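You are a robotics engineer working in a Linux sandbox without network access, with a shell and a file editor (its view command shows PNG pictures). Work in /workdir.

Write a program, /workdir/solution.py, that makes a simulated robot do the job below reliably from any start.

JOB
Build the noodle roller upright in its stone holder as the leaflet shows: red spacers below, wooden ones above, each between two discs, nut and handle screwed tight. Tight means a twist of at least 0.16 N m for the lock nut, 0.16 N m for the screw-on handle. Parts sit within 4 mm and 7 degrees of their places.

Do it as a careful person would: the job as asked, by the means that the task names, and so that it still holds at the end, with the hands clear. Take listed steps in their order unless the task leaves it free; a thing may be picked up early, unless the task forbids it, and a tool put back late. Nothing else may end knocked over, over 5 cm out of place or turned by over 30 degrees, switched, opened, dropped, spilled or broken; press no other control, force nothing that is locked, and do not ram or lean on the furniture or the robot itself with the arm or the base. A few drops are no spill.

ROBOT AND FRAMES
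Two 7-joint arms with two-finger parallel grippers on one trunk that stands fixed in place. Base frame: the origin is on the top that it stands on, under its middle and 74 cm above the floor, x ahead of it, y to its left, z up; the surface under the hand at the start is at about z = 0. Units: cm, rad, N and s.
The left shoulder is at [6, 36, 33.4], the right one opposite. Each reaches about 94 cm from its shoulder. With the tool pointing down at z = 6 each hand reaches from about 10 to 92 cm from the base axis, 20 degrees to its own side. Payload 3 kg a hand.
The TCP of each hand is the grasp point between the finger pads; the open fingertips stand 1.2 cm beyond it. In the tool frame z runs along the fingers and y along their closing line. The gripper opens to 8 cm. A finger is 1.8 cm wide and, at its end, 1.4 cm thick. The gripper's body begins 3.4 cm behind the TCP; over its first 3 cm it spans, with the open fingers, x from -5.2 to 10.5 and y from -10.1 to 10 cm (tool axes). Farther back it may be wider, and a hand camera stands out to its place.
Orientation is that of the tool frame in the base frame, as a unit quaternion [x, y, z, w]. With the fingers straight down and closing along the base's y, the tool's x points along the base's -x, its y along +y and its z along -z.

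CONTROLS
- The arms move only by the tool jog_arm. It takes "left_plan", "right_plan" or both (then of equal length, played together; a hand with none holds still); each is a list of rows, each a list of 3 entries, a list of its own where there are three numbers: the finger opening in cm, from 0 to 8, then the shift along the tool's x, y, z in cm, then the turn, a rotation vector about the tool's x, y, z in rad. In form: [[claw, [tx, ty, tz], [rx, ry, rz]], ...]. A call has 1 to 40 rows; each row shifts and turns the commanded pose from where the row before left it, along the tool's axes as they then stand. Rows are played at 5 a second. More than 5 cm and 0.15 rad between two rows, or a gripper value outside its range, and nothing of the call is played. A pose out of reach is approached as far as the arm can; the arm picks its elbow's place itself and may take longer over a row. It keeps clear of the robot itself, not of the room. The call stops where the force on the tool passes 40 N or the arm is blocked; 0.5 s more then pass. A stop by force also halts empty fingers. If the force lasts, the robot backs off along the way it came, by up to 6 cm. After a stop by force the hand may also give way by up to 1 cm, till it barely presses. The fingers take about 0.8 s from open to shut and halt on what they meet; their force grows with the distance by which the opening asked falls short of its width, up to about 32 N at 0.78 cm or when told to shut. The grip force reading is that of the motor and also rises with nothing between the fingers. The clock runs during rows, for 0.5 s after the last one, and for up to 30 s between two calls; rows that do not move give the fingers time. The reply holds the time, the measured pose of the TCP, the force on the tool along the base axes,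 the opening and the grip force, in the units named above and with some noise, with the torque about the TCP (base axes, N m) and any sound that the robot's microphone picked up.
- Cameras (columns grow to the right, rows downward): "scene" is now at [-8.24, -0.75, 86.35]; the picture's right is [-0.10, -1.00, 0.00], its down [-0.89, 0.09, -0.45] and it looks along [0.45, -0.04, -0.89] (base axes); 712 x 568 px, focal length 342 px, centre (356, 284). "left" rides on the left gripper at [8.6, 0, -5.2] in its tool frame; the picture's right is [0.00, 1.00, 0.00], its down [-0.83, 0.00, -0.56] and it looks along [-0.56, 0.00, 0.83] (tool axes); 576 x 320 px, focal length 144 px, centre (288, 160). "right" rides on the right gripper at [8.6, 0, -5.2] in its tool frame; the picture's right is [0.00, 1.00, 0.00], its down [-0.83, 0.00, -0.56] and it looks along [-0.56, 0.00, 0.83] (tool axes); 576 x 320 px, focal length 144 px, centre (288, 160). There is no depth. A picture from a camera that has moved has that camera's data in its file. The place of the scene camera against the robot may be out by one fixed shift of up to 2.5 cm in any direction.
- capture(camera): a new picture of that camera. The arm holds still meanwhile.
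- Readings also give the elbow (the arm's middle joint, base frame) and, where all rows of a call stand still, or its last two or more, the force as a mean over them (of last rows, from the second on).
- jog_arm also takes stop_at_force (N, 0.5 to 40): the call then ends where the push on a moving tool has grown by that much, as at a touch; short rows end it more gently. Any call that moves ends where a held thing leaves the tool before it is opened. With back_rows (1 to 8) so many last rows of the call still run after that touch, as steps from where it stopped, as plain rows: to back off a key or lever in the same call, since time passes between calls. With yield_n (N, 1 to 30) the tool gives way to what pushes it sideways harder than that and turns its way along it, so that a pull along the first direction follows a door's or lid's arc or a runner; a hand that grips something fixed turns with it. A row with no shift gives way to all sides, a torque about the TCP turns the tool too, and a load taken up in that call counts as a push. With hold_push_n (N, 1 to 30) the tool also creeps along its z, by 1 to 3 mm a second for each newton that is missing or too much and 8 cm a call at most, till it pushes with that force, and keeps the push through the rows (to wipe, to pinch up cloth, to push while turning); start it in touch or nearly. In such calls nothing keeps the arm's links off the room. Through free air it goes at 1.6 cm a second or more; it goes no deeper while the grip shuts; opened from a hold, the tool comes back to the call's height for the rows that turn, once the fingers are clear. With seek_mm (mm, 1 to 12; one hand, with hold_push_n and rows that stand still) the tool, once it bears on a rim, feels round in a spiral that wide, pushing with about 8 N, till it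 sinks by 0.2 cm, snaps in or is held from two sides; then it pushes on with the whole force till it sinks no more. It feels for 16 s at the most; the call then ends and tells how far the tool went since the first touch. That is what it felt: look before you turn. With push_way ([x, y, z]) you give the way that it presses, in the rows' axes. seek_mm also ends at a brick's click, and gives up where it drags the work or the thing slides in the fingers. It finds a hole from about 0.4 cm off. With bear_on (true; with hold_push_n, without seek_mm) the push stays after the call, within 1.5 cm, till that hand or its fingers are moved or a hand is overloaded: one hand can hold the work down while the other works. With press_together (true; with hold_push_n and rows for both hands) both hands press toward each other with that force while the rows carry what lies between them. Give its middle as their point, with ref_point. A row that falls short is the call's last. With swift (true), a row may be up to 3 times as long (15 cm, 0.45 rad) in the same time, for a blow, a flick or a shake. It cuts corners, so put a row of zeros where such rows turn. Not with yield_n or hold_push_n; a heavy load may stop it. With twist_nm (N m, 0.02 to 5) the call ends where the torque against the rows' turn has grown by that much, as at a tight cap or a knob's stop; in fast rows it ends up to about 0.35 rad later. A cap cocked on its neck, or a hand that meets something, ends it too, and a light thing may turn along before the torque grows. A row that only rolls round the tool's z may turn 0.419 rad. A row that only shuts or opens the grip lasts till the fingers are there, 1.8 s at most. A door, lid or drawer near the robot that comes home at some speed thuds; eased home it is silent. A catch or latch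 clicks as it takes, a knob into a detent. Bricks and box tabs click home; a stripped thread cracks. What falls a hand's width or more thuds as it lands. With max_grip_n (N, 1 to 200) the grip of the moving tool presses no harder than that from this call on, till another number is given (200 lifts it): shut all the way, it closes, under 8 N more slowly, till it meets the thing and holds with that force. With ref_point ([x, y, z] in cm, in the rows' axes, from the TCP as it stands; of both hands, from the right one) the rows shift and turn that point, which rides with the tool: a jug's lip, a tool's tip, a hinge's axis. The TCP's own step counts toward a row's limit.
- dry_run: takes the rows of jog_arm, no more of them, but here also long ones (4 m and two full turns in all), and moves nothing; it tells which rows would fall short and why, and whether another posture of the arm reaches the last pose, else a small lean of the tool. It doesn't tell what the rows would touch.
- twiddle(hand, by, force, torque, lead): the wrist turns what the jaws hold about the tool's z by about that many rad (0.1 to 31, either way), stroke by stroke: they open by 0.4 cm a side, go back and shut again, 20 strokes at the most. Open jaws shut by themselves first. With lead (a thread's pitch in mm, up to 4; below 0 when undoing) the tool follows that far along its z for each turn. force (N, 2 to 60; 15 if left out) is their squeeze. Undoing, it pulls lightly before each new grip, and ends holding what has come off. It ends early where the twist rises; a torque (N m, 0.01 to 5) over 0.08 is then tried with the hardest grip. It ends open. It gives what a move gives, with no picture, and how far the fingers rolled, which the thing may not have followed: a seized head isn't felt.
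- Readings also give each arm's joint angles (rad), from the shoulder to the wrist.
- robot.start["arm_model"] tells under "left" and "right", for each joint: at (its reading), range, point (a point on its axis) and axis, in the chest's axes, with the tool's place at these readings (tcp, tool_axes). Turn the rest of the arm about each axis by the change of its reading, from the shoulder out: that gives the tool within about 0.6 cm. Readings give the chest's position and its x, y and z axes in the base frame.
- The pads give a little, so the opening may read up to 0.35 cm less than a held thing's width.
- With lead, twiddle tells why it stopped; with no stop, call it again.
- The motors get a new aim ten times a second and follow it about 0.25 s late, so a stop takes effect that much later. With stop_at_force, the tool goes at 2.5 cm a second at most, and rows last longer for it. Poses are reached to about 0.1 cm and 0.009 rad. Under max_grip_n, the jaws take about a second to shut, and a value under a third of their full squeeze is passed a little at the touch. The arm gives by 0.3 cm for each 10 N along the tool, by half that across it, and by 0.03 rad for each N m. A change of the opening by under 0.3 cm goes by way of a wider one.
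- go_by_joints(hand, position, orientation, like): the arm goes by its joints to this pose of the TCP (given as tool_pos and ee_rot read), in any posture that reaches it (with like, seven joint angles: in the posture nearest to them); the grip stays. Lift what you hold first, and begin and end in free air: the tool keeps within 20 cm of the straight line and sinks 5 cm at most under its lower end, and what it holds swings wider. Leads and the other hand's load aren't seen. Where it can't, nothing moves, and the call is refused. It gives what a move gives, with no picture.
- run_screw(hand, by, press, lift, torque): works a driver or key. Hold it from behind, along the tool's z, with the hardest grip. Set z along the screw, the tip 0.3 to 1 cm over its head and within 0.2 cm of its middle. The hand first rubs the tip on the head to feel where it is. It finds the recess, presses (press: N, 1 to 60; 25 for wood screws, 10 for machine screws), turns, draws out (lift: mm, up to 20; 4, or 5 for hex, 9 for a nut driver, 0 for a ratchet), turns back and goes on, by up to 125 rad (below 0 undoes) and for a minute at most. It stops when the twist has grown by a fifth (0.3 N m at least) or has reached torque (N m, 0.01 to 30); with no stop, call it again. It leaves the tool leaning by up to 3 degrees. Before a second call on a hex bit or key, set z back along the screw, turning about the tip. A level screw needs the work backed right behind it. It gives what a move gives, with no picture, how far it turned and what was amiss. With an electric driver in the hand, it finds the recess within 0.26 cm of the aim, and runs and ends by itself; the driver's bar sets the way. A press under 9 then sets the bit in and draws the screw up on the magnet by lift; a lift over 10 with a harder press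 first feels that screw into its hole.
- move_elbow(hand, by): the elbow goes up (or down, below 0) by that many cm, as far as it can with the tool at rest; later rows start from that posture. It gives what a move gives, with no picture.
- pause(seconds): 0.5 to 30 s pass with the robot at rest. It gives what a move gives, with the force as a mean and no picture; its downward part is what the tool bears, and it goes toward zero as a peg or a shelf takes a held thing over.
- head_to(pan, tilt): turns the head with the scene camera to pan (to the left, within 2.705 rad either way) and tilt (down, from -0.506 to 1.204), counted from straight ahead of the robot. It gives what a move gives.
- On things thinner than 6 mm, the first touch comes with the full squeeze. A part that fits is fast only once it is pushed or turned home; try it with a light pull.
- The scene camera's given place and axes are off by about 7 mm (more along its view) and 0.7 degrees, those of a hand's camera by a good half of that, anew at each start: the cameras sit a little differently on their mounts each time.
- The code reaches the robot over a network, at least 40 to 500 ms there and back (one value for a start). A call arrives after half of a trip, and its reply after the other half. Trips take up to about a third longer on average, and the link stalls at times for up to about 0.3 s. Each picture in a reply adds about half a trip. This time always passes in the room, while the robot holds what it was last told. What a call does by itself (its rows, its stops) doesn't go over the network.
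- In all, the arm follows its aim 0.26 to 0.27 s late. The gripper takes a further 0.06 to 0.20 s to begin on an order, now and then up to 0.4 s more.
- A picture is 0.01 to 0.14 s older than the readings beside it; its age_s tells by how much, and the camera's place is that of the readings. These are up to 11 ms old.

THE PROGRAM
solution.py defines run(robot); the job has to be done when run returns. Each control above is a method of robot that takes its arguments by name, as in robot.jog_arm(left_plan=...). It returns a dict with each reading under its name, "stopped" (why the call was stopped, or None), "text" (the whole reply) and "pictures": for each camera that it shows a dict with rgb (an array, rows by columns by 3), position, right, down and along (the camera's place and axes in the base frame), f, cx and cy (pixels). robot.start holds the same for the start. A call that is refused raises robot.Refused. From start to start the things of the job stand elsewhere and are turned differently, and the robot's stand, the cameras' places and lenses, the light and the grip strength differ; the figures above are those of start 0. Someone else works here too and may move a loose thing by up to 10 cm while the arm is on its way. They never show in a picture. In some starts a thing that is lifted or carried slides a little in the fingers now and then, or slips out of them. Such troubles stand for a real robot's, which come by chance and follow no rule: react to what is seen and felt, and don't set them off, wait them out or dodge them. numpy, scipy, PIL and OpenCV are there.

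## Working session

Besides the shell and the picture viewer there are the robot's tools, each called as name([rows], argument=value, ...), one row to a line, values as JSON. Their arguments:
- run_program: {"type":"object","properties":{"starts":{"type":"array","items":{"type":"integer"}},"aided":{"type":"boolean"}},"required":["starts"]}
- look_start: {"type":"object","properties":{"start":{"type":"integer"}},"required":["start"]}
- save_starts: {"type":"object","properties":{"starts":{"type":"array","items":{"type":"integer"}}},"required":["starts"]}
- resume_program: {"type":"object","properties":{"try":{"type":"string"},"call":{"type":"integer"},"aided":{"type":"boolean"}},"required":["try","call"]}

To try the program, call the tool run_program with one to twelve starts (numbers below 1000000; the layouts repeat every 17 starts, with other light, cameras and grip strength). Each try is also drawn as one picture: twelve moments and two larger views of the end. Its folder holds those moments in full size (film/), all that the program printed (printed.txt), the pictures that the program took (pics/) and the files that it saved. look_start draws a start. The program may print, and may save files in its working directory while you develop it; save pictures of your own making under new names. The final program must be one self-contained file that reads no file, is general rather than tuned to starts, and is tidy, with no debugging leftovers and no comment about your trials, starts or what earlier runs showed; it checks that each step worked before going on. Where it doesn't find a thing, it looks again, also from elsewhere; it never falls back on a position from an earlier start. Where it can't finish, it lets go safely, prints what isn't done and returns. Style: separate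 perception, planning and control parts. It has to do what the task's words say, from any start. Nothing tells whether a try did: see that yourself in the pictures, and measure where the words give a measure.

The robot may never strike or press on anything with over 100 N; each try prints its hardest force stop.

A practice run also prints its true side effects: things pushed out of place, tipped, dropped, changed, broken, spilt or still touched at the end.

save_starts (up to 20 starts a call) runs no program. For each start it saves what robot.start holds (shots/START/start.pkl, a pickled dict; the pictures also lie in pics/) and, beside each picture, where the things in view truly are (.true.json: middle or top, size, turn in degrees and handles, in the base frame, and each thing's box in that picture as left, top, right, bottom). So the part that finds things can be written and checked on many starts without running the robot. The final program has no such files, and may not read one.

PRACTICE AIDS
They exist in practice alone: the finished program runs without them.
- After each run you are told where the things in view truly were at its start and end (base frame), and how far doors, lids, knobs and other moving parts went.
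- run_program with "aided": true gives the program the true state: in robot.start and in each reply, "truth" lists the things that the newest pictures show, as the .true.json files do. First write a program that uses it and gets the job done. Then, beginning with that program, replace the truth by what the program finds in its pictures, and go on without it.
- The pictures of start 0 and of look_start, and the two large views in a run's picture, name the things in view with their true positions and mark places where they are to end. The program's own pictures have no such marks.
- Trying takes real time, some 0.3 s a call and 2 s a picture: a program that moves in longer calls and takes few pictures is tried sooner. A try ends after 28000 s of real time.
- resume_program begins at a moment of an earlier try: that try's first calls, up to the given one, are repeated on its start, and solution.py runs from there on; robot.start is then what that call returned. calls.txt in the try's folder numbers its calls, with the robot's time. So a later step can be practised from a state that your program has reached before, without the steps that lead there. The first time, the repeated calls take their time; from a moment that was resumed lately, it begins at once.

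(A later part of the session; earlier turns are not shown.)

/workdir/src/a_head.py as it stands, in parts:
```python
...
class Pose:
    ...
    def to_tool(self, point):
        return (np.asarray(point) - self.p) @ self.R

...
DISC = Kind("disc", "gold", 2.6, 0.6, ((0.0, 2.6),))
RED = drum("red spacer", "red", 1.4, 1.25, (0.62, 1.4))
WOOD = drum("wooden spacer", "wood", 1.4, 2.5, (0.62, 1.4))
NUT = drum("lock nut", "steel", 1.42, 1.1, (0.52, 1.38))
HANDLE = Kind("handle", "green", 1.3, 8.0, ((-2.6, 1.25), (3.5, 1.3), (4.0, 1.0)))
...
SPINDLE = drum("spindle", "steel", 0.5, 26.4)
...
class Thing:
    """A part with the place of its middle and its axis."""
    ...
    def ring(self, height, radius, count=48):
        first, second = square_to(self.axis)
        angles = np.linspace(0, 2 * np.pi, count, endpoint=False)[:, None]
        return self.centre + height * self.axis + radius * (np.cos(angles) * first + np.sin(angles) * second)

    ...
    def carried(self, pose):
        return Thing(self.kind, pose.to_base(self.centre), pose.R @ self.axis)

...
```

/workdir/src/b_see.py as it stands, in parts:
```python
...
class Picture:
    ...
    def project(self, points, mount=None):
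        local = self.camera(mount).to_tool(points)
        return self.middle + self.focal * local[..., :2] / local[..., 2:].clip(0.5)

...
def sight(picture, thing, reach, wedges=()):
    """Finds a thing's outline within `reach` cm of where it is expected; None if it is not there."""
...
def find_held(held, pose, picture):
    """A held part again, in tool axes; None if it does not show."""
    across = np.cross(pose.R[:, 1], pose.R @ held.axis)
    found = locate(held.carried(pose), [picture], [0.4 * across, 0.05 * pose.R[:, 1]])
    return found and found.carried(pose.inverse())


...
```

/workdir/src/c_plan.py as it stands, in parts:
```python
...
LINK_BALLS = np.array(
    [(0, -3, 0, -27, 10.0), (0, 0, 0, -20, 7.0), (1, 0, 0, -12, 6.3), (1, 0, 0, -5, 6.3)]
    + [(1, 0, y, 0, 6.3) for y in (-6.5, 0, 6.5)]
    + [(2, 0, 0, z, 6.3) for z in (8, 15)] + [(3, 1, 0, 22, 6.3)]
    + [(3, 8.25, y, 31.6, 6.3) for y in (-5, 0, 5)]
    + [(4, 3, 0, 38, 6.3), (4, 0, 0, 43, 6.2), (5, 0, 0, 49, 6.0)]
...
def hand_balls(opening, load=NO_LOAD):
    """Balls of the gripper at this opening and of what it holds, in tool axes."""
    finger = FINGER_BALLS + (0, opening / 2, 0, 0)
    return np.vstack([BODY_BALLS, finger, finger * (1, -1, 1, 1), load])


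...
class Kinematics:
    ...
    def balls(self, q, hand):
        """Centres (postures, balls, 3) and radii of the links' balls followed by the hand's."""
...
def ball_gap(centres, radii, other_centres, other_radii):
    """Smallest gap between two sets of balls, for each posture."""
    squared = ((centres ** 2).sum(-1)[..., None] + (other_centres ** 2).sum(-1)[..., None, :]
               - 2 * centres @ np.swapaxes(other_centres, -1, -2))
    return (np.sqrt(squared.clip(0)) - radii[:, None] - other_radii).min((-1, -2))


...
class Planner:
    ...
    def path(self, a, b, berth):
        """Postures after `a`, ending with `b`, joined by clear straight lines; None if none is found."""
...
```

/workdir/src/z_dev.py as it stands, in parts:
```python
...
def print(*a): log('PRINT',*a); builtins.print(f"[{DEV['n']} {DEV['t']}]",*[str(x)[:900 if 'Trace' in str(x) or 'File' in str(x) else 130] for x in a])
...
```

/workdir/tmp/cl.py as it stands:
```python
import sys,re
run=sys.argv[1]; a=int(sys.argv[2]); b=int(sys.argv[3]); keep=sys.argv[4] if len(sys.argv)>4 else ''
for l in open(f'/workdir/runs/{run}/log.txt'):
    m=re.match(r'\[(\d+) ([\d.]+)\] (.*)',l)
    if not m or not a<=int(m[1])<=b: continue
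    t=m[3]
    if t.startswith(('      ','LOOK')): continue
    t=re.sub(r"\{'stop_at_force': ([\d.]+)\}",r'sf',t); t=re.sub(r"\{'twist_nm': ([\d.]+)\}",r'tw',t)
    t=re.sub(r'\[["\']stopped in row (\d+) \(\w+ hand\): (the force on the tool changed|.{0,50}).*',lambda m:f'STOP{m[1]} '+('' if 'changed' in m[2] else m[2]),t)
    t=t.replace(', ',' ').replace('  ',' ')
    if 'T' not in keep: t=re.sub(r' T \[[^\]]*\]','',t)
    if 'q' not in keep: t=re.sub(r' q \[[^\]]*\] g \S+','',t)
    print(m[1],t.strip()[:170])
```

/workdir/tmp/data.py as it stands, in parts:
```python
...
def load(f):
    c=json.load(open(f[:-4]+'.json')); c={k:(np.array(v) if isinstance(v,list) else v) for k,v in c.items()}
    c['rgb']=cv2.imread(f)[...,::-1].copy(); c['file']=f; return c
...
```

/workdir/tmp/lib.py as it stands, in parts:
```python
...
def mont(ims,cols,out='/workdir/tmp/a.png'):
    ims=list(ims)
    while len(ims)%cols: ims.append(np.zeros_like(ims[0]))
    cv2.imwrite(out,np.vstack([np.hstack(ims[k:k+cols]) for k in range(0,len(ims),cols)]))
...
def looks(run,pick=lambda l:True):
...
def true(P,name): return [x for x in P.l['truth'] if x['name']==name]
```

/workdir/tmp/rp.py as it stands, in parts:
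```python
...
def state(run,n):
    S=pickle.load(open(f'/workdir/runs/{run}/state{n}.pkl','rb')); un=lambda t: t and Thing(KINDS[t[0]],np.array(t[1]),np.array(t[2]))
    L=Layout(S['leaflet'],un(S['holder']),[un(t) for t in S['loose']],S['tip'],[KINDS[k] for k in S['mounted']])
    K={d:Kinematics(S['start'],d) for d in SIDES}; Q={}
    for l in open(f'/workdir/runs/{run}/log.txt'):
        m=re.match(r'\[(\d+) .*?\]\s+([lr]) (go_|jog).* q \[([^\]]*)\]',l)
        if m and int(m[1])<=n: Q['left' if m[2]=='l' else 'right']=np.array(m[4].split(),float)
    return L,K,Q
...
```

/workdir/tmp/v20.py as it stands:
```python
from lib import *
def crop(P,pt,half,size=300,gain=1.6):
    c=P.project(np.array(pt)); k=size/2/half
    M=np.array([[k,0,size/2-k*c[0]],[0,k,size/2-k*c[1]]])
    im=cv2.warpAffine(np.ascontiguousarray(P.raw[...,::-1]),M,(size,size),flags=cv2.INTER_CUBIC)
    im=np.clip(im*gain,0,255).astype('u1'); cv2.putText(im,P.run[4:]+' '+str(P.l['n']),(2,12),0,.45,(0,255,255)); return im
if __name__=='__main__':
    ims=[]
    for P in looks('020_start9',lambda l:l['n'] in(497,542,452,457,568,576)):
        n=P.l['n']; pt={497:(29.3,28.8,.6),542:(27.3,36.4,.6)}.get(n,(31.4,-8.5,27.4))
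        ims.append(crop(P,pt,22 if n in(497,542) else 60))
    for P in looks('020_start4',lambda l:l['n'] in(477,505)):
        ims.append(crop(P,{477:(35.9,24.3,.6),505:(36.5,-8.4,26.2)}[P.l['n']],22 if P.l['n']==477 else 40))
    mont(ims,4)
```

```bash
cd /workdir/tmp && cat > v21.py <<'E'
from v20 import *
ims=[]
for P in looks('020_start11',lambda l:l['n'] in(309,519,479)):
    ims.append(crop(P,{309:(29.2,-41.2,2.2),519:(30.3,-33.1,2.4),479:(30.1,-33.8,2.2)}[P.l['n']],60,gain=1.1))
for P in looks('020_start5',lambda l:l['n'] in(301,)):
    ims.append(crop(P,(20,-21.4,2.2),60,gain=1.1))
for P in looks('020_start11',lambda l:523<l['n']<556 and l['side']=='right'):
    ims.append(crop(P,(27.2,-30.4,1.1),45,gain=1.1))
for P in looks('020_start13',lambda l:l['n'] in(269,276)):
    ims.append(crop(P,(36.5,-18.5,29),70,gain=1.1))
mont(ims[:12],4)
E
python3 v21.py; grep -h "peg board" /workdir/shots/0/pics/*.json | head -1 | cut -c1-10; python3 - <<'E'
import json,glob
for f in glob.glob('/workdir/shots/0/pics/*.true.json'):
    for x in json.load(open(f))['things']:
        if x['name'] in('peg board','lock nut','screw-on handle'): print(x)
E
grep -E "STEP|TIP" /workdir/runs/020_start13/log.txt | tail -6 | cut -c1-100;  grep -E " disc " /workdir/runs/020_start13/log.txt | grep "^\[320"
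```

```text
{'name': 'lock nut', 'centre': [38.0, 26.3, 0.6], 'size': [2.9, 2.9, 1.1], 'yaw': -79.0, 'tilt': 0, 'foot_top_z': [0.0, 1.1], 'box': [240, 284, 251, 294]}
{'name': 'screw-on handle', 'centre': [43.8, 26.9, 4.0], 'size': [2.6, 2.6, 8.0], 'yaw': -82.0, 'tilt': 0, 'foot_top_z': [0.0, 8.0], 'box': [233, 255, 250, 276]}
{'name': 'lock nut', 'centre': [38.0, 26.3, 0.6], 'size': [2.9, 2.9, 1.1], 'yaw': -79.0, 'tilt': 0, 'foot_top_z': [0.0, 1.1], 'box': [500, 33, 526, 52]}
{'name': 'screw-on handle', 'centre': [43.8, 26.9, 4.0], 'size': [2.6, 2.6, 8.0], 'yaw': -82.0, 'tilt': 0, 'foot_top_z': [0.0, 8.0], 'box': [483, 68, 547, 86]}
{'name': 'lock nut', 'centre': [38.0, 26.3, 0.6], 'size': [2.9, 2.9, 1.1], 'yaw': -79.0, 'tilt': 0, 'foot_top_z': [0.0, 1.1]}
{'name': 'screw-on handle', 'centre': [43.8, 26.9, 4.0], 'size': [2.6, 2.6, 8.0], 'yaw': -82.0, 'tilt': 0, 'foot_top_z': [0.0, 8.0]}
[538 993.7] STEP screwing the lock nut tight
[564 1030.7] TIP [ 36.72 -18.43  27.4 ] moved [ 0.15 -0.02  0.  ] ([36.6, -18.5, 14.2], 0, -40.0)
[657 1209.8] STEP screwing the handle tight
[672 1230.3] TIP [ 36.36 -18.88  27.4 ] moved [-0.28 -0.46  0.  ] ([36.6, -18.4, 14.2], 1, -47.0)
[679 1237.8] TIP [ 36.23 -18.86  27.4 ] moved [-0.13  0.02  0.  ] ([36.6, -18.4, 14.2], 0, -47.0)
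[774 1408.5] STEP the last check
[320 595.8]        disc [ 32.98 -51.54   2.2 ]  true[32.9, -51.5, 2.2] tilt 0 err[ 0.08 -0.04  0.  ]
[320 595.8]        disc [ 30.61 -35.27   2.2 ]  true[30.6, -35.3, 2.2] tilt 0 err[0.01 0.03 0.  ]
[320 595.8]        disc [ 39.14 -38.19   2.2 ]  true[39.1, -38.2, 2.2] tilt 0 err[0.04 0.01 0.  ]
[320 595.8]        disc [34.59 -6.9   0.3 ]  true[34.6, -6.9, 0.3] tilt 180 err[-0.01  0.    0.  ]
[320 595.8] PRINT Setback in part 7 of the stack (disc): the disc has fallen beside the spindle
```

View /workdir/tmp/a.png

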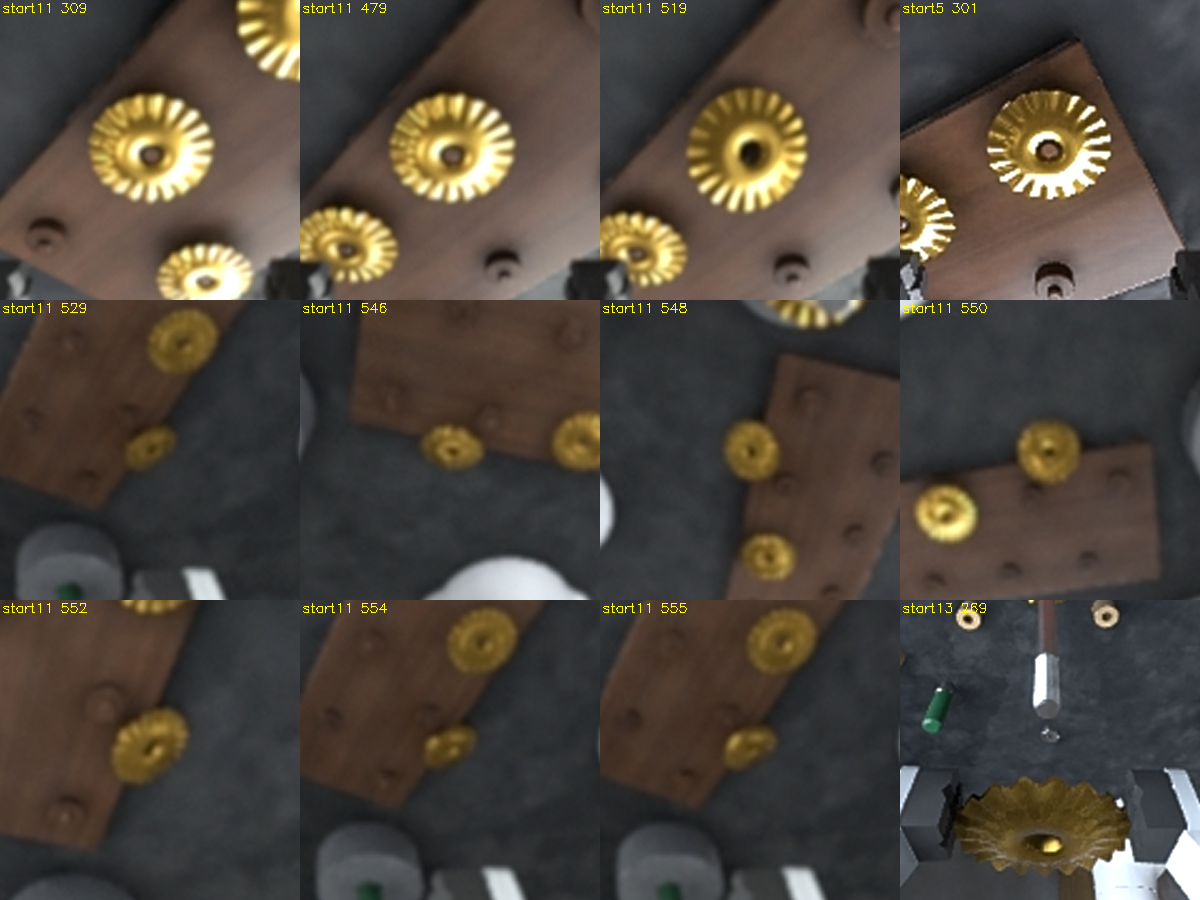

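```bash
cd /workdir/tmp && cat > h1.py <<'E'
from v20 import *
NAMES={DISC:'fluted disc',RED:'short spacer',WOOD:'long spacer',NUT:'lock nut',HANDLE:'screw-on handle'}
RUNS=sorted(os.path.basename(r) for r in glob.glob('/workdir/runs/020_*'))
def held_pics():
    for run in RUNS:
        for P in looks(run,lambda l:l['held'] and l['held'].kind is not SPINDLE and l['tip'] is not None and np.linalg.norm((l['pose'].p-l['tip'])[:2])<3):
            h=P.l['held']; c=h.carried(P.l['pose']); T=true(P,NAMES[h.kind])
            x=min(T,key=lambda x:np.linalg.norm(x['centre']-c.centre)) if T else None
            P.true=x and P.l['pose'].to_tool(x['centre'])-h.centre; P.tilt=x and x['tilt']
            yield P
if __name__=='__main__':
    R={}
    for P in held_pics():
        h,pose=P.l['held'],P.l['pose']; c=h.carried(pose)
        sg=sight(P,c,0.9); f=find_held(h,pose,P)
        d=f and f.centre-h.centre
        R.setdefault(h.kind.name,[]).append((sg.support if sg else 0,d[0] if f else np.nan,*(P.true if P.true is not None else [np.nan]*3),P.tilt if P.tilt is not None else np.nan))
        r=R[h.kind.name][-1]
        if not f or abs(r[1])>.25 or np.abs(r[2:5]).max()>.25 or r[0]<.45: print(P.run,P.l['n'],h.kind.name,np.array(r))
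    for k,v in R.items():
        v=np.array(v); print(k,len(v),'support',np.percentile(v[:,0],[0,5,50]),'dx',np.nanpercentile(v[:,1],[5,50,95]),'true x',np.nanpercentile(v[:,2],[5,50,95]),'err',np.nanpercentile(v[:,1]-v[:,2],[5,50,95]),'true z',np.nanpercentile(v[:,4],[5,50,95]))
E
python3 h1.py
```

```text
020_start11 364 disc [0.86 0.32 0.17 0.   0.02 0.  ]
020_start11 370 disc [ 0.86  0.32  0.13 -0.02  0.09  0.  ]
020_start13 206 disc [ 0.77 -0.84 -0.75 -0.06  0.02  0.  ]
020_start13 212 disc [ 0.76 -0.79 -0.7  -0.01 -0.03  3.  ]
020_start13 269 disc [ 0.78 -1.52 -1.57 -0.05 -0.03  0.  ]
020_start13 276 disc [ 0.28   nan -1.65  0.03  0.2  20.  ]
020_start13 679 handle [ 0.4  -0.02  0.07 -0.07  0.01  0.  ]
020_start2 393 wooden spacer [ 0.23   nan -0.05 -0.02  1.46  1.  ]
020_start2 473 disc [0.66 0.35 0.21 0.02 0.01 0.  ]
020_start2 602 handle [ 0.55  0.33  0.02 -0.03 -0.01  0.  ]
020_start3 173 red spacer [ 0.61  0.25 -0.21  0.01  0.29  1.  ]
020_start3 554 handle [ 0.39 -0.28  0.07  0.01  0.02  0.  ]
020_start5 192 disc [ 0.71  0.27  0.13 -0.03  0.01  0.  ]
020_start5 416 disc [ 0.58  0.73  0.13 -0.01  0.1   0.  ]
020_start6 397 disc [ 0.72 -0.75 -0.84 -0.01  0.06  0.  ]
020_start6 404 disc [ 0.71 -0.7  -0.79  0.04  0.06  2.  ]
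020_start6 614 handle [ 0.59  0.43  0.09 -0.09  0.03  1.  ]
020_start9 452 disc [ 0.85  0.83  0.7  -0.02  0.03  0.  ]
020_start9 457 disc [0.89 0.74 0.67 0.06 0.1  3.  ]
disc 89 support [0.28 0.68 0.82] dx [-0.52  0.05  0.32] true x [-0.73  0.02  0.18] err [-0.11  0.05  0.17] true z [-0.06 -0.01  0.09]
red spacer 36 support [0.5  0.55 0.62] dx [-0.08  0.06  0.17] true x [-0.14 -0.01  0.06] err [-0.08  0.07  0.17] true z [-0.09 -0.02  0.1 ]
wooden spacer 36 support [0.23 0.47 0.56] dx [-0.16  0.01  0.13] true x [-0.14 -0.    0.09] err [-0.13 -0.    0.15] true z [-0.1  -0.04  0.05]
lock nut 10 support [0.47 0.48 0.57] dx [-0.08  0.01  0.1 ] true x [-0.16 -0.05  0.02] err [-0.05  0.08  0.13] true z [-0.1   0.03  0.08]
handle 9 support [0.39 0.4  0.48] dx [-0.26 -0.02  0.39] true x [0.03 0.07 0.12] err [-0.34 -0.08  0.32] true z [-0.08 -0.01  0.03]
```

```bash
cd /workdir; python3 tmp/cl.py 020_start5 545 575 q | cut -c1-210; grep -h -A3 '"peg board"' shots/*/pics/*.true.json | head -0; python3 - <<'E'
import json,glob
for s in (1,2,5):
  for f in glob.glob(f'/workdir/shots/{s}/pics/*.true.json'):
    for x in json.load(open(f))['things']:
        if 'board' in x['name']: print(x); break
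E
grep -h "fall short" runs/020_*/log.txt | sed 's/.*DRY//; s/row [0-9]*/row/g; s/short by.*//' | sort | uniq -c; grep -h "out of reach" runs/020_*/log.txt | wc -l;  grep -c REFUSED runs/020_*/log.txt | paste -s
```

```text
545 r go_  [32.12 -15.07 34.26] F [0.1 -0.3 -0.5] w 6.84 q [ 1.89 -1.26 -0.91 2.6 -0.85 1.61 -3.25] g 0.1
545 TRAVEL right 0.2s of 33 cost 2.2 q [ 1.89 -1.26 -0.91 2.6 -0.85 1.61 -3.25]
547 r go_  [39.47 -28.63 36.93] F [0.1 -0.7 1.2] w 6.84 q [ 1.13 -0.99 -0.67 2.63 -0.72 1.38 -1.19] g 0.1
548 r go_  [32.84 -24.52 21.95] F [0.2 -0.7 -0.9] w 6.84 q [ 0.96 -0.79 -0.67 2.97 -0.59 0.93 1.23] g 0.1
548 TRAVEL right 0.3s of 56 cost 1.4 q [ 0.96 -0.79 -0.67 2.97 -0.59 0.93 1.23]
550 r go_  [40.22 -30.85 23.62] F [-0.4 -0.3 0.1] w 6.84 q [ 0.92 -0.72 -0.87 2.82 -0.6  0.89 0.79] g 0.0
551 r go_  [37.08 -26.69 13.94] F [0.1 1.1 0.1] w 6.84 q [ 0.77 -0.29 -0.58 2.95 -0.35 0.46 -1.05] g 0.1
551 TRAVEL right 0.2s of 57 cost 0.6 q [ 0.77 -0.29 -0.58 2.95 -0.35 0.46 -1.05]
553 r go_  [40.61 -24.04 22.35] F [0.6 0.2 -0.4] w 6.84 q [ 0.74 -0.53 -0.53 2.93 -0.34 0.47 -1.3 ] g 0.1
554 r go_  [46.46 -39.76 39.98] F [0.1 0.9 0.3] w 6.84 q [ 0.66 -0.84 -0.7  2.56 -0.46 1.01 -1.56] g 0.0
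555 r go_  [41.91 -45.99 33.0] F [0.4 -0.6 0.6] w 6.84 q [ 0.49 -0.7 -0.68 2.59 -0.46 1.18 -1.63] g 0.1
555 TRAVEL right 0.1s of 9 cost 0.0 q [ 0.49 -0.7 -0.68 2.59 -0.46 1.18 -1.63]
556 SURVEY True 7.3s pics 2+8 missing {} holder [36.44 -8.47 2.5 ] [-44.45 62.59 10.88 31.12 26.5 ]
558 r jog 1 [42.01 -46.03 32.97] F [1.0 0.7 0.0] w 6.84 q [ 0.49 -0.7 -0.69 2.58 -0.46 1.17 -1.63] g 0.0
559 r go_  [46.02 -49.56 17.35] F [0.8 0.1 0.1] w 6.84 q [-0.23 -0.11 -0.13 2.71 0.86 0.47 -0.64] g 0.1
560 r go_  [33.85 -49.6 12.8] F [-0.6 0.6 0.1] w 6.84 q [-0.33 0.05 0.37 2.83 1.86 -0.38 0.32] g 0.0
561 r go_  [19.69 -37.6 9.71] F [0.9 0.4 0.6] w 6.84 q [-0.76 0.24 1.03 2.88 2.56 -0.52 0.33] g 0.1
562 DRY right hand would fall short: row 1 (row 1: the arm would meet the robot's body; short by 6.5 cm and 0.0 rad; no clear posture reaches the last pose from here; it does
563 r go_  [19.74 -37.7 9.72] F [0.1 1.0 0.2] w 6.84 q [-0.91 0.25 0.94 2.82 2.76 -0.51 0.42] g 0.1
564 DRY right hand would fall short: row 1 (row 1: the arm would meet the robot's body; short by 6.5 cm and 0.0 rad; no clear posture reaches the last pose from here; it does
564 TRAVEL right 0.3s of 180 cost None q [-0.91 0.25 0.94 2.82 2.76 -0.51 0.42]
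565 r go_  [53.42 -51.6 38.59] F [-1.1 -0.3 0.4] w 6.84 q [-0.4 -0.39 0.04 2.51 0.62 0.58 -1.32] g 0.0
566 r go_  [41.99 -46.01 33.01] F [-0.8 0.0 0.1] w 6.84 q [-0.1 -0.55 -0.16 2.61 -0.09 1.07 -1.94] g 0.0
566 TRAVEL right 0.1s of 9 cost 0.0 q [-0.1 -0.55 -0.16 2.61 -0.09 1.07 -1.94]
568 l jog 1 [41.96 35.96 33.0] F [-1.0 1.1 0.3] w 6.75 q [ 0.05 -0.59 -0.04 2.64 -0.03 1.09 -1.9 ] g 0.0
569 l go_  [45.21 -5.21 40.73] F [0.0 -0.4 -0.1] w 6.75 q [ 0.35 -0.1  0.52 2.04 -0.29 1.01 -1.44] g 0.0
570 l go_  [19.7 -37.63 9.64] F [-0.7 0.7 -0.7] w 6.75 q [ 0.63 1.26 1.07 1.34 -0.86 0.99 -0.94] g 0.2
571 DRY left hand would fall short: row 1 (row 1: the arm would meet the robot's body; short by 6.5 cm and 0.0 rad; no clear posture reaches the last pose from here; it does 
571 TRAVEL left 0.5s of 180 cost None q [ 0.63 1.26 1.07 1.34 -0.86 0.99 -0.94]
572 l go_  [28.38 -30.19 22.94] F [-0.1 -0.3 0.1] w 6.75 q [ 0.58 0.68 0.83 1.63 -0.61 0.98 -1.17] g 0.1
573 l go_  [28.12 -21.42 40.02] F [0.1 0.1 -0.4] w 6.75 q [ 0.52 0.05 0.76 1.93 -0.39 0.96 -1.44] g 0.0
574 l go_  [42.02 35.96 32.98] F [0.1 0.9 0.0] w 6.75 q [-0.05 -0.59 0.04 2.64 0.03 1.09 -1.94] g 0.0
574 TRAVEL left 0.1s of 9 cost 0.0 q [-0.05 -0.59 0.04 2.64 0.03 1.09 -1.94]
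574 PRINT Setback in part 13 of the stack (disc): no disc is within reach
575 l jog 3 [42.02 35.95 32.97] F [0.5 0.1 -1.0] w 6.75 q [-0.05 -0.59 0.04 2.64 0.03 1.09 -1.94] g 0.1
      9  left hand would fall short: row (row: the arm would meet the robot's body; 
      2  right hand would fall short: row (row: joint 4 at its end (1 is at the shoulder); 
      8  right hand would fall short: row (row: the arm would meet the robot's body; 
4
runs/020_start1/log.txt:18	runs/020_start10/log.txt:11	runs/020_start11/log.txt:9	runs/020_start13/log.txt:5	runs/020_start14/log.txt:12	runs/020_start2/log.txt:14	runs/020_start3/log.txt:15	runs/020_start4/log.txt:9	runs/020_start5/log.txt:20	runs/020_start6/log.txt:5	runs/020_start8/log.txt:10	runs/020_start9/log.txt:9
```

```bash
cd /workdir; grep -h -B1 "fall short" runs/020_start5/log.txt | cut -c1-330 | sed 's/F \[.*w //' | head -14; cd tmp; cat > p18.py <<'E'
from rp import *
L,K,Q=state('020_start5',508)
for d,q in (('left',[0.63,1.26,1.07,1.34,-0.86,0.99,-0.94]),('right',[-0.76,0.24,1.03,2.88,2.56,-0.52,0.33]),('right',[-0.39,0.19,0.63,2.85,2.69,-0.46,0.15]),('right',[-0.67,0.38,1.52,2.83,2.49,-0.39,-1.15])):
    p=K[d].pose(np.array(q)); print(d,p.p,'x',p.R[:,0],'y',p.R[:,1],'z',p.R[:,2])
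    c,r=K[d].balls(np.array([q]),hand_balls(6.8)); link=np.r_[LINK_BALLS[:,0],np.full(len(hand_balls(6.8)),8)]
    cb,rb=K['right'].balls(np.array([q if d=='right' else Q['right']]),hand_balls(6.8))
    for a in (5,6,7,8):
        print('   link',a,[round(float(ball_gap(c[:,link==a],r[link==a],cb[:,link==b],rb[link==b])[0]),1) for b in (0,1,2)])
E
python3 p18.py; cat > v22.py <<'E'
from v20 import *
ims=[]
for P in looks('020_start5',lambda l:l['side']=='right' and l['n']<34):
    im=np.ascontiguousarray(P.raw[...,::-1]).copy()
    for c,r in (((3,-36,6.4),10),((6,-36,13.4),7)):
        c=np.array(c,float); 
        for p in P.project(Thing(DISC,c).ring(0,r,60)): cv2.circle(im,tuple(np.clip(p,-999,999).astype(int).tolist()),1,(255,0,255),-1)
    ims.append(im)
mont(ims[:6],2)
E
python3 v22.py
```

```text
[338 733.7]   r go_   [19.83, -21.34, 9.66] 6.79 q [ 0.33 -0.03  0.07  2.94 -2.45 -0.22 -1.85] g 0.0 
[339 733.7] DRY right hand would fall short: row 1 (row 1: joint 4 at its end (1 is at the shoulder); short by 5.7 cm and 0.0 rad; another posture of the arm reaches the last pose)
[340 735.9]   r go_   [19.8, -21.34, 9.67] 6.79 q [ 0.17 -0.09  0.29  2.97 -2.46 -0.17 -1.26] g 0.0 
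[341 735.9] DRY right hand would fall short: row 1 (row 1: joint 4 at its end (1 is at the shoulder); short by 5.8 cm and 0.0 rad; another posture of the arm reaches the last pose)
--
[561 1166.4]   r go_   [19.69, -37.6, 9.71] 6.84 q [-0.76  0.24  1.03  2.88  2.56 -0.52  0.33] g 0.1 
[562 1166.4] DRY right hand would fall short: row 1 (row 1: the arm would meet the robot's body; short by 6.5 cm and 0.0 rad; no clear posture reaches the last pose from here; it does with the tool turned by [0.209, 0.122, -0.07] rad about the base axes)
[563 1168.0]   r go_   [19.74, -37.7, 9.72] 6.84 q [-0.91  0.25  0.94  2.82  2.76 -0.51  0.42] g 0.1 
[564 1168.0] DRY right hand would fall short: row 1 (row 1: the arm would meet the robot's body; short by 6.5 cm and 0.0 rad; no clear posture reaches the last pose from here; it does with the tool turned by [0.244, 0.0, -0.07] rad about the base axes)
--
[570 1182.0]   l go_   [19.7, -37.63, 9.64] 6.75 q [ 0.63  1.26  1.07  1.34 -0.86  0.99 -0.94] g 0.2 
[571 1182.0] DRY left hand would fall short: row 1 (row 1: the arm would meet the robot's body; short by 6.5 cm and 0.0 rad; no clear posture reaches the last pose from here; it does with the tool turned by [-0.244, 0.07, 0.052] rad about the base axes)
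--
[610 1269.0]   r go_   [19.77, -37.65, 9.69] 6.84 q [-0.91  0.26  0.95  2.82  2.74 -0.51  0.45] g 0.1 
left [ 19.75 -37.71  10.01] x [ 0.83  0.48 -0.3 ] y [ 0.5  -0.87  0.  ] z [-0.26 -0.15 -0.95]
   link 5 [11.4, 4.6, 13.4]
   link 6 [12.4, 3.2, 13.5]
   link 7 [8.6, 4.3, 14.0]
   link 8 [3.4, 4.4, 15.4]
right [ 19.42 -37.8    9.76] x [ 0.83  0.47 -0.3 ] y [ 0.5  -0.87  0.  ] z [-0.26 -0.15 -0.95]
   link 5 [14.6, 5.1, 8.5]
   link 6 [12.0, 4.1, 9.1]
   link 7 [8.3, 5.4, 12.4]
   link 8 [3.1, 4.2, 16.8]
right [ 19.96 -37.64   9.17] x [ 0.82  0.49 -0.29] y [ 0.51 -0.86  0.  ] z [-0.25 -0.15 -0.96]
   link 5 [15.6, 8.3, 9.0]
   link 6 [11.9, 6.5, 9.3]
   link 7 [8.3, 6.5, 13.0]
   link 8 [3.3, 4.7, 17.6]
right [ 20.08 -21.55   9.58] x [-0.86  0.49  0.15] y [0.5  0.87 0.01] z [-0.13  0.08 -0.99]
   link 5 [18.3, 6.0, 9.3]
   link 6 [14.2, 3.8, 10.4]
   link 7 [11.5, 6.0, 15.1]
   link 8 [3.6, 4.6, 16.8]
```

View /workdir/tmp/a.png

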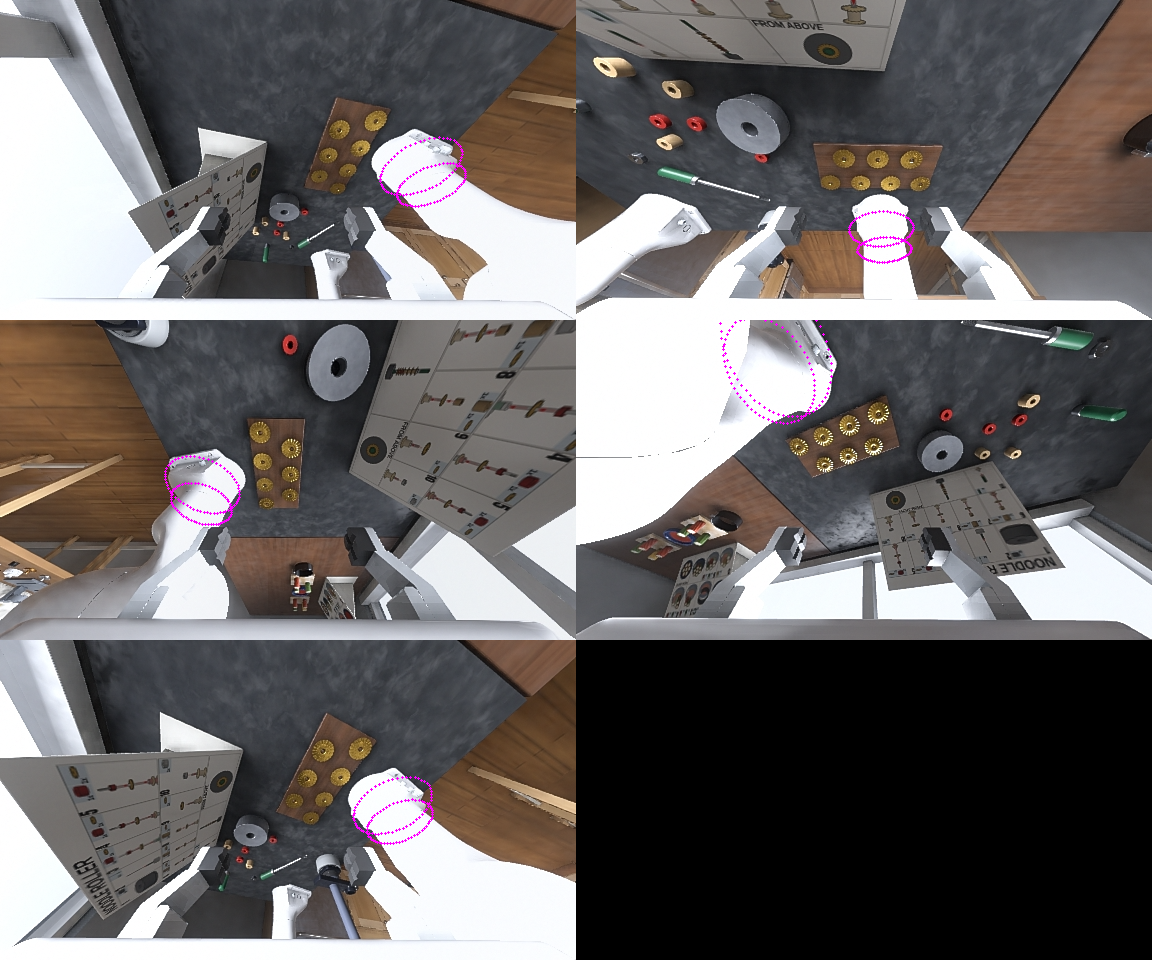

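```bash
cd /workdir && ls && wc -l src/*.py && cat tmp/build.sh && cat src/a_head.py
```

```text
log.txt
pics
runs
shots
solution.py
src
start0
tmp
   197 src/a_head.py
   489 src/b_see.py
   437 src/c_plan.py
   170 src/d_act.py
   404 src/e_job.py
    90 src/kin0.py
    91 src/x_exp.py
    65 src/x_more.py
    93 src/z_dev.py
  2036 total
#!/bin/bash
# build.sh dev [stop-after] | final
cd /workdir; cat src/a_head.py src/b_see.py src/c_plan.py src/d_act.py src/e_job.py > solution.py
if [ "$1" = dev ]; then cat src/z_dev.py >> solution.py; echo "STOP_AFTER='$2'; RESUME='${3:+/workdir/runs/$3}'" >> solution.py; fi
python3 -c "import solution" && wc -l solution.py; rm -rf __pycache__
"""Builds the noodle roller in its stone holder.

The order is the leaflet's: spindle, three times a disc and a red spacer, three times a disc
and a wooden spacer, the last disc, the lock nut, the handle.  Lengths are in cm, angles in rad.
The file has five parts: geometry, perception, planning, control and the job itself.
"""
from collections import Counter
from dataclasses import dataclass, field, replace

import cv2
import numpy as np
from scipy import ndimage
from scipy.optimize import least_squares
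from scipy.spatial.transform import Rotation

# ======================================================================================
# Geometry and the parts' measures
# ======================================================================================

EX, EY, UP = np.eye(3)
SIDES = ("left", "right")


def unit(v):
    v = np.asarray(v, float)
    return v / np.linalg.norm(v, axis=-1, keepdims=True)


def turn(vector):
    """Rotation matrix of a rotation vector."""
    return Rotation.from_rotvec(vector).as_matrix()


def turn_vector(matrix):
    return Rotation.from_matrix(matrix).as_rotvec()


def heading(angle):
    return np.array([np.cos(angle), np.sin(angle), 0.0])


def pointing_down(yaw, lean=0.0, roll=0.0):
    """Tool axes with the camera looking toward `yaw`; `lean` swings the fingertips that way."""
    return turn(UP * yaw) @ turn(EX * roll) @ turn(-EY * lean) @ np.diag([-1.0, 1.0, -1.0])


def pointing_sideways(bearing, dip):
    """Tool axes with the camera on top and the fingers toward `bearing`, `dip` below level."""
    forward = heading(bearing) * np.cos(dip) - UP * np.sin(dip)
    top = heading(bearing) * np.sin(dip) + UP * np.cos(dip)
    return np.array([top, np.cross(forward, top), forward]).T


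def turn_onto(start, end):
    """The smallest rotation that takes one direction to another."""
    normal = np.cross(start, end)
    return turn(normal * np.arctan2(np.linalg.norm(normal), start @ end) / max(np.linalg.norm(normal), 1e-9))


def square_to(axis):
    """Two unit vectors square to `axis` and to each other."""
    first = unit(np.cross(EY if abs(axis[1]) < 0.9 else EX, axis))
    return first, np.cross(axis, first)


@dataclass
class Pose:
    p: np.ndarray
    R: np.ndarray

    def to_base(self, point):
        return np.asarray(point) @ self.R.T + self.p

    def to_tool(self, point):
        return (np.asarray(point) - self.p) @ self.R

    def moved(self, shift):
        return Pose(self.p + shift, self.R)

    def turned(self, vector, about):
        rotation = turn(vector)
        return Pose(about + rotation @ (self.p - about), rotation @ self.R)

    def inverse(self):
        return Pose(-self.p @ self.R, self.R.T)

    def apart(self, other):
        """How far two poses differ, a turn counting as its arc at 5 cm."""
        return np.linalg.norm(self.p - other.p) + 5 * np.linalg.norm(turn_vector(self.R.T @ other.R))


@dataclass(frozen=True)
class Kind:
    """A round part: `rings` (height from its middle, radius) span the piece of it that has
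    the `colour`; `face` lists the radii of the edges on an end face."""
    name: str
    colour: str
    radius: float
    length: float
    rings: tuple
    face: tuple = ()


def drum(name, colour, radius, length, face=()):
    return Kind(name, colour, radius, length, ((-length / 2, radius), (length / 2, radius)), face)


DISC = Kind("disc", "gold", 2.6, 0.6, ((0.0, 2.6),))
RED = drum("red spacer", "red", 1.4, 1.25, (0.62, 1.4))
WOOD = drum("wooden spacer", "wood", 1.4, 2.5, (0.62, 1.4))
NUT = drum("lock nut", "steel", 1.42, 1.1, (0.52, 1.38))
HANDLE = Kind("handle", "green", 1.3, 8.0, ((-2.6, 1.25), (3.5, 1.3), (4.0, 1.0)))
HOLDER = drum("holder", "stone", 5.6, 5.0, (1.55, 5.6))
GRIP = Kind("spindle's grip", "green", 1.3, 6.8, ((-3.4, 1.0), (-2.9, 1.3), (3.4, 1.25)))
THREAD = Kind("spindle's thread", "steel", 0.5, 3.0, ((-1.6, 0.5), (1.3, 0.5), (1.5, 0.38)), (0.38,))
SPINDLE = drum("spindle", "steel", 0.5, 26.4)
GRIP_AT, THREAD_AT = -9.75, 11.7                      # from the spindle's middle toward its tip
SPINDLE_SLOPE = -0.045                                # lying on its grip and its tip
LEAFLET_WIDTH, LEAFLET_DEPTH, LEAFLET_HEIGHT = 42.0, 19.3, 26.5
PEG_HEIGHT = 2.2                                      # of a disc's middle on the board
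STACK = [DISC, RED] * 3 + [DISC, WOOD] * 3 + [DISC]   # from the bottom up
BORE_FLOOR, COLLAR_TOP = 1.0, 9.0                     # heights with the spindle in its holder
TIP_HEIGHT = BORE_FLOOR + SPINDLE.length
SEATS = {NUT: 25.3, HANDLE: 29.9}                     # of their middles when screwed home
TRAVEL = 0.9                                          # from where the thread takes to the seat
PITCH = 0.15


@dataclass(eq=False)
class Thing:
    """A part with the place of its middle and its axis."""
    kind: Kind
    centre: np.ndarray
    axis: np.ndarray = field(default_factory=UP.copy)

    def ring(self, height, radius, count=48):
        first, second = square_to(self.axis)
        angles = np.linspace(0, 2 * np.pi, count, endpoint=False)[:, None]
        return self.centre + height * self.axis + radius * (np.cos(angles) * first + np.sin(angles) * second)

    def at(self, centre):
        return Thing(self.kind, np.asarray(centre, float), self.axis)

    def piece(self, kind, offset):
        return Thing(kind, self.centre + offset * self.axis, self.axis)

    def carried(self, pose):
        return Thing(self.kind, pose.to_base(self.centre), pose.R @ self.axis)

    @property
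    def foot(self):
        return self.centre - self.kind.length / 2 * self.axis

    @property
    def upright(self):
        return abs(self.axis[2]) > 0.7

    def rods(self):
        """Rounded rods (end, end, radius) that stand in for the thing."""
        if self.kind is SPINDLE:
            return self.piece(GRIP, GRIP_AT).rods() + [(self.foot, 2 * self.centre - self.foot, SPINDLE.radius)]
        half = max(self.kind.length / 2 - 0.6 * self.kind.radius, 0.01) * self.axis
        return [(self.centre - half, self.centre + half, self.kind.radius)]


def rod_distance(points, rods):
    """Distance from points to the nearest of some rods."""
    gap = np.full(points.shape[:-1], np.inf)
    for start, end, radius in rods:
        line, offset = np.subtract(end, start), points - start
        along = np.clip(offset @ line / (line @ line), 0, 1)
        gap = np.minimum(gap, np.linalg.norm(offset - along[..., None] * line, axis=-1) - radius)
    return gap


def drum_distance(points, centre, radius, top):
    """Distance from points to an upright drum on the table."""
    out, over = np.hypot(points[..., 0] - centre[0], points[..., 1] - centre[1]) - radius, points[..., 2] - top
    return np.hypot(out.clip(0), over.clip(0)) + np.maximum(out, over).clip(None, 0)


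def leaflet_wedge(foot, yaw):
    """The folded leaflet as planes (normals, offsets), from the middle of its front foot."""
    back, along = heading(yaw), heading(yaw + np.pi / 2)
    slopes = [unit(sign * back * LEAFLET_HEIGHT + UP * LEAFLET_DEPTH / 2) for sign in (-1, 1)]
    normals = np.array(slopes + [along, -along, UP])
    corners = foot + np.array([0 * UP, LEAFLET_DEPTH * back, LEAFLET_WIDTH / 2 * along,
                               -LEAFLET_WIDTH / 2 * along, LEAFLET_HEIGHT * UP])
    return normals, (normals * corners).sum(1)


def column(centre, radius, top):
    """An upright column as planes (normals, offsets)."""
    normals = np.array([heading(angle) for angle in np.arange(12) * np.pi / 6] + [UP])
    return normals, np.r_[normals[:12] @ centre + radius, top]
```

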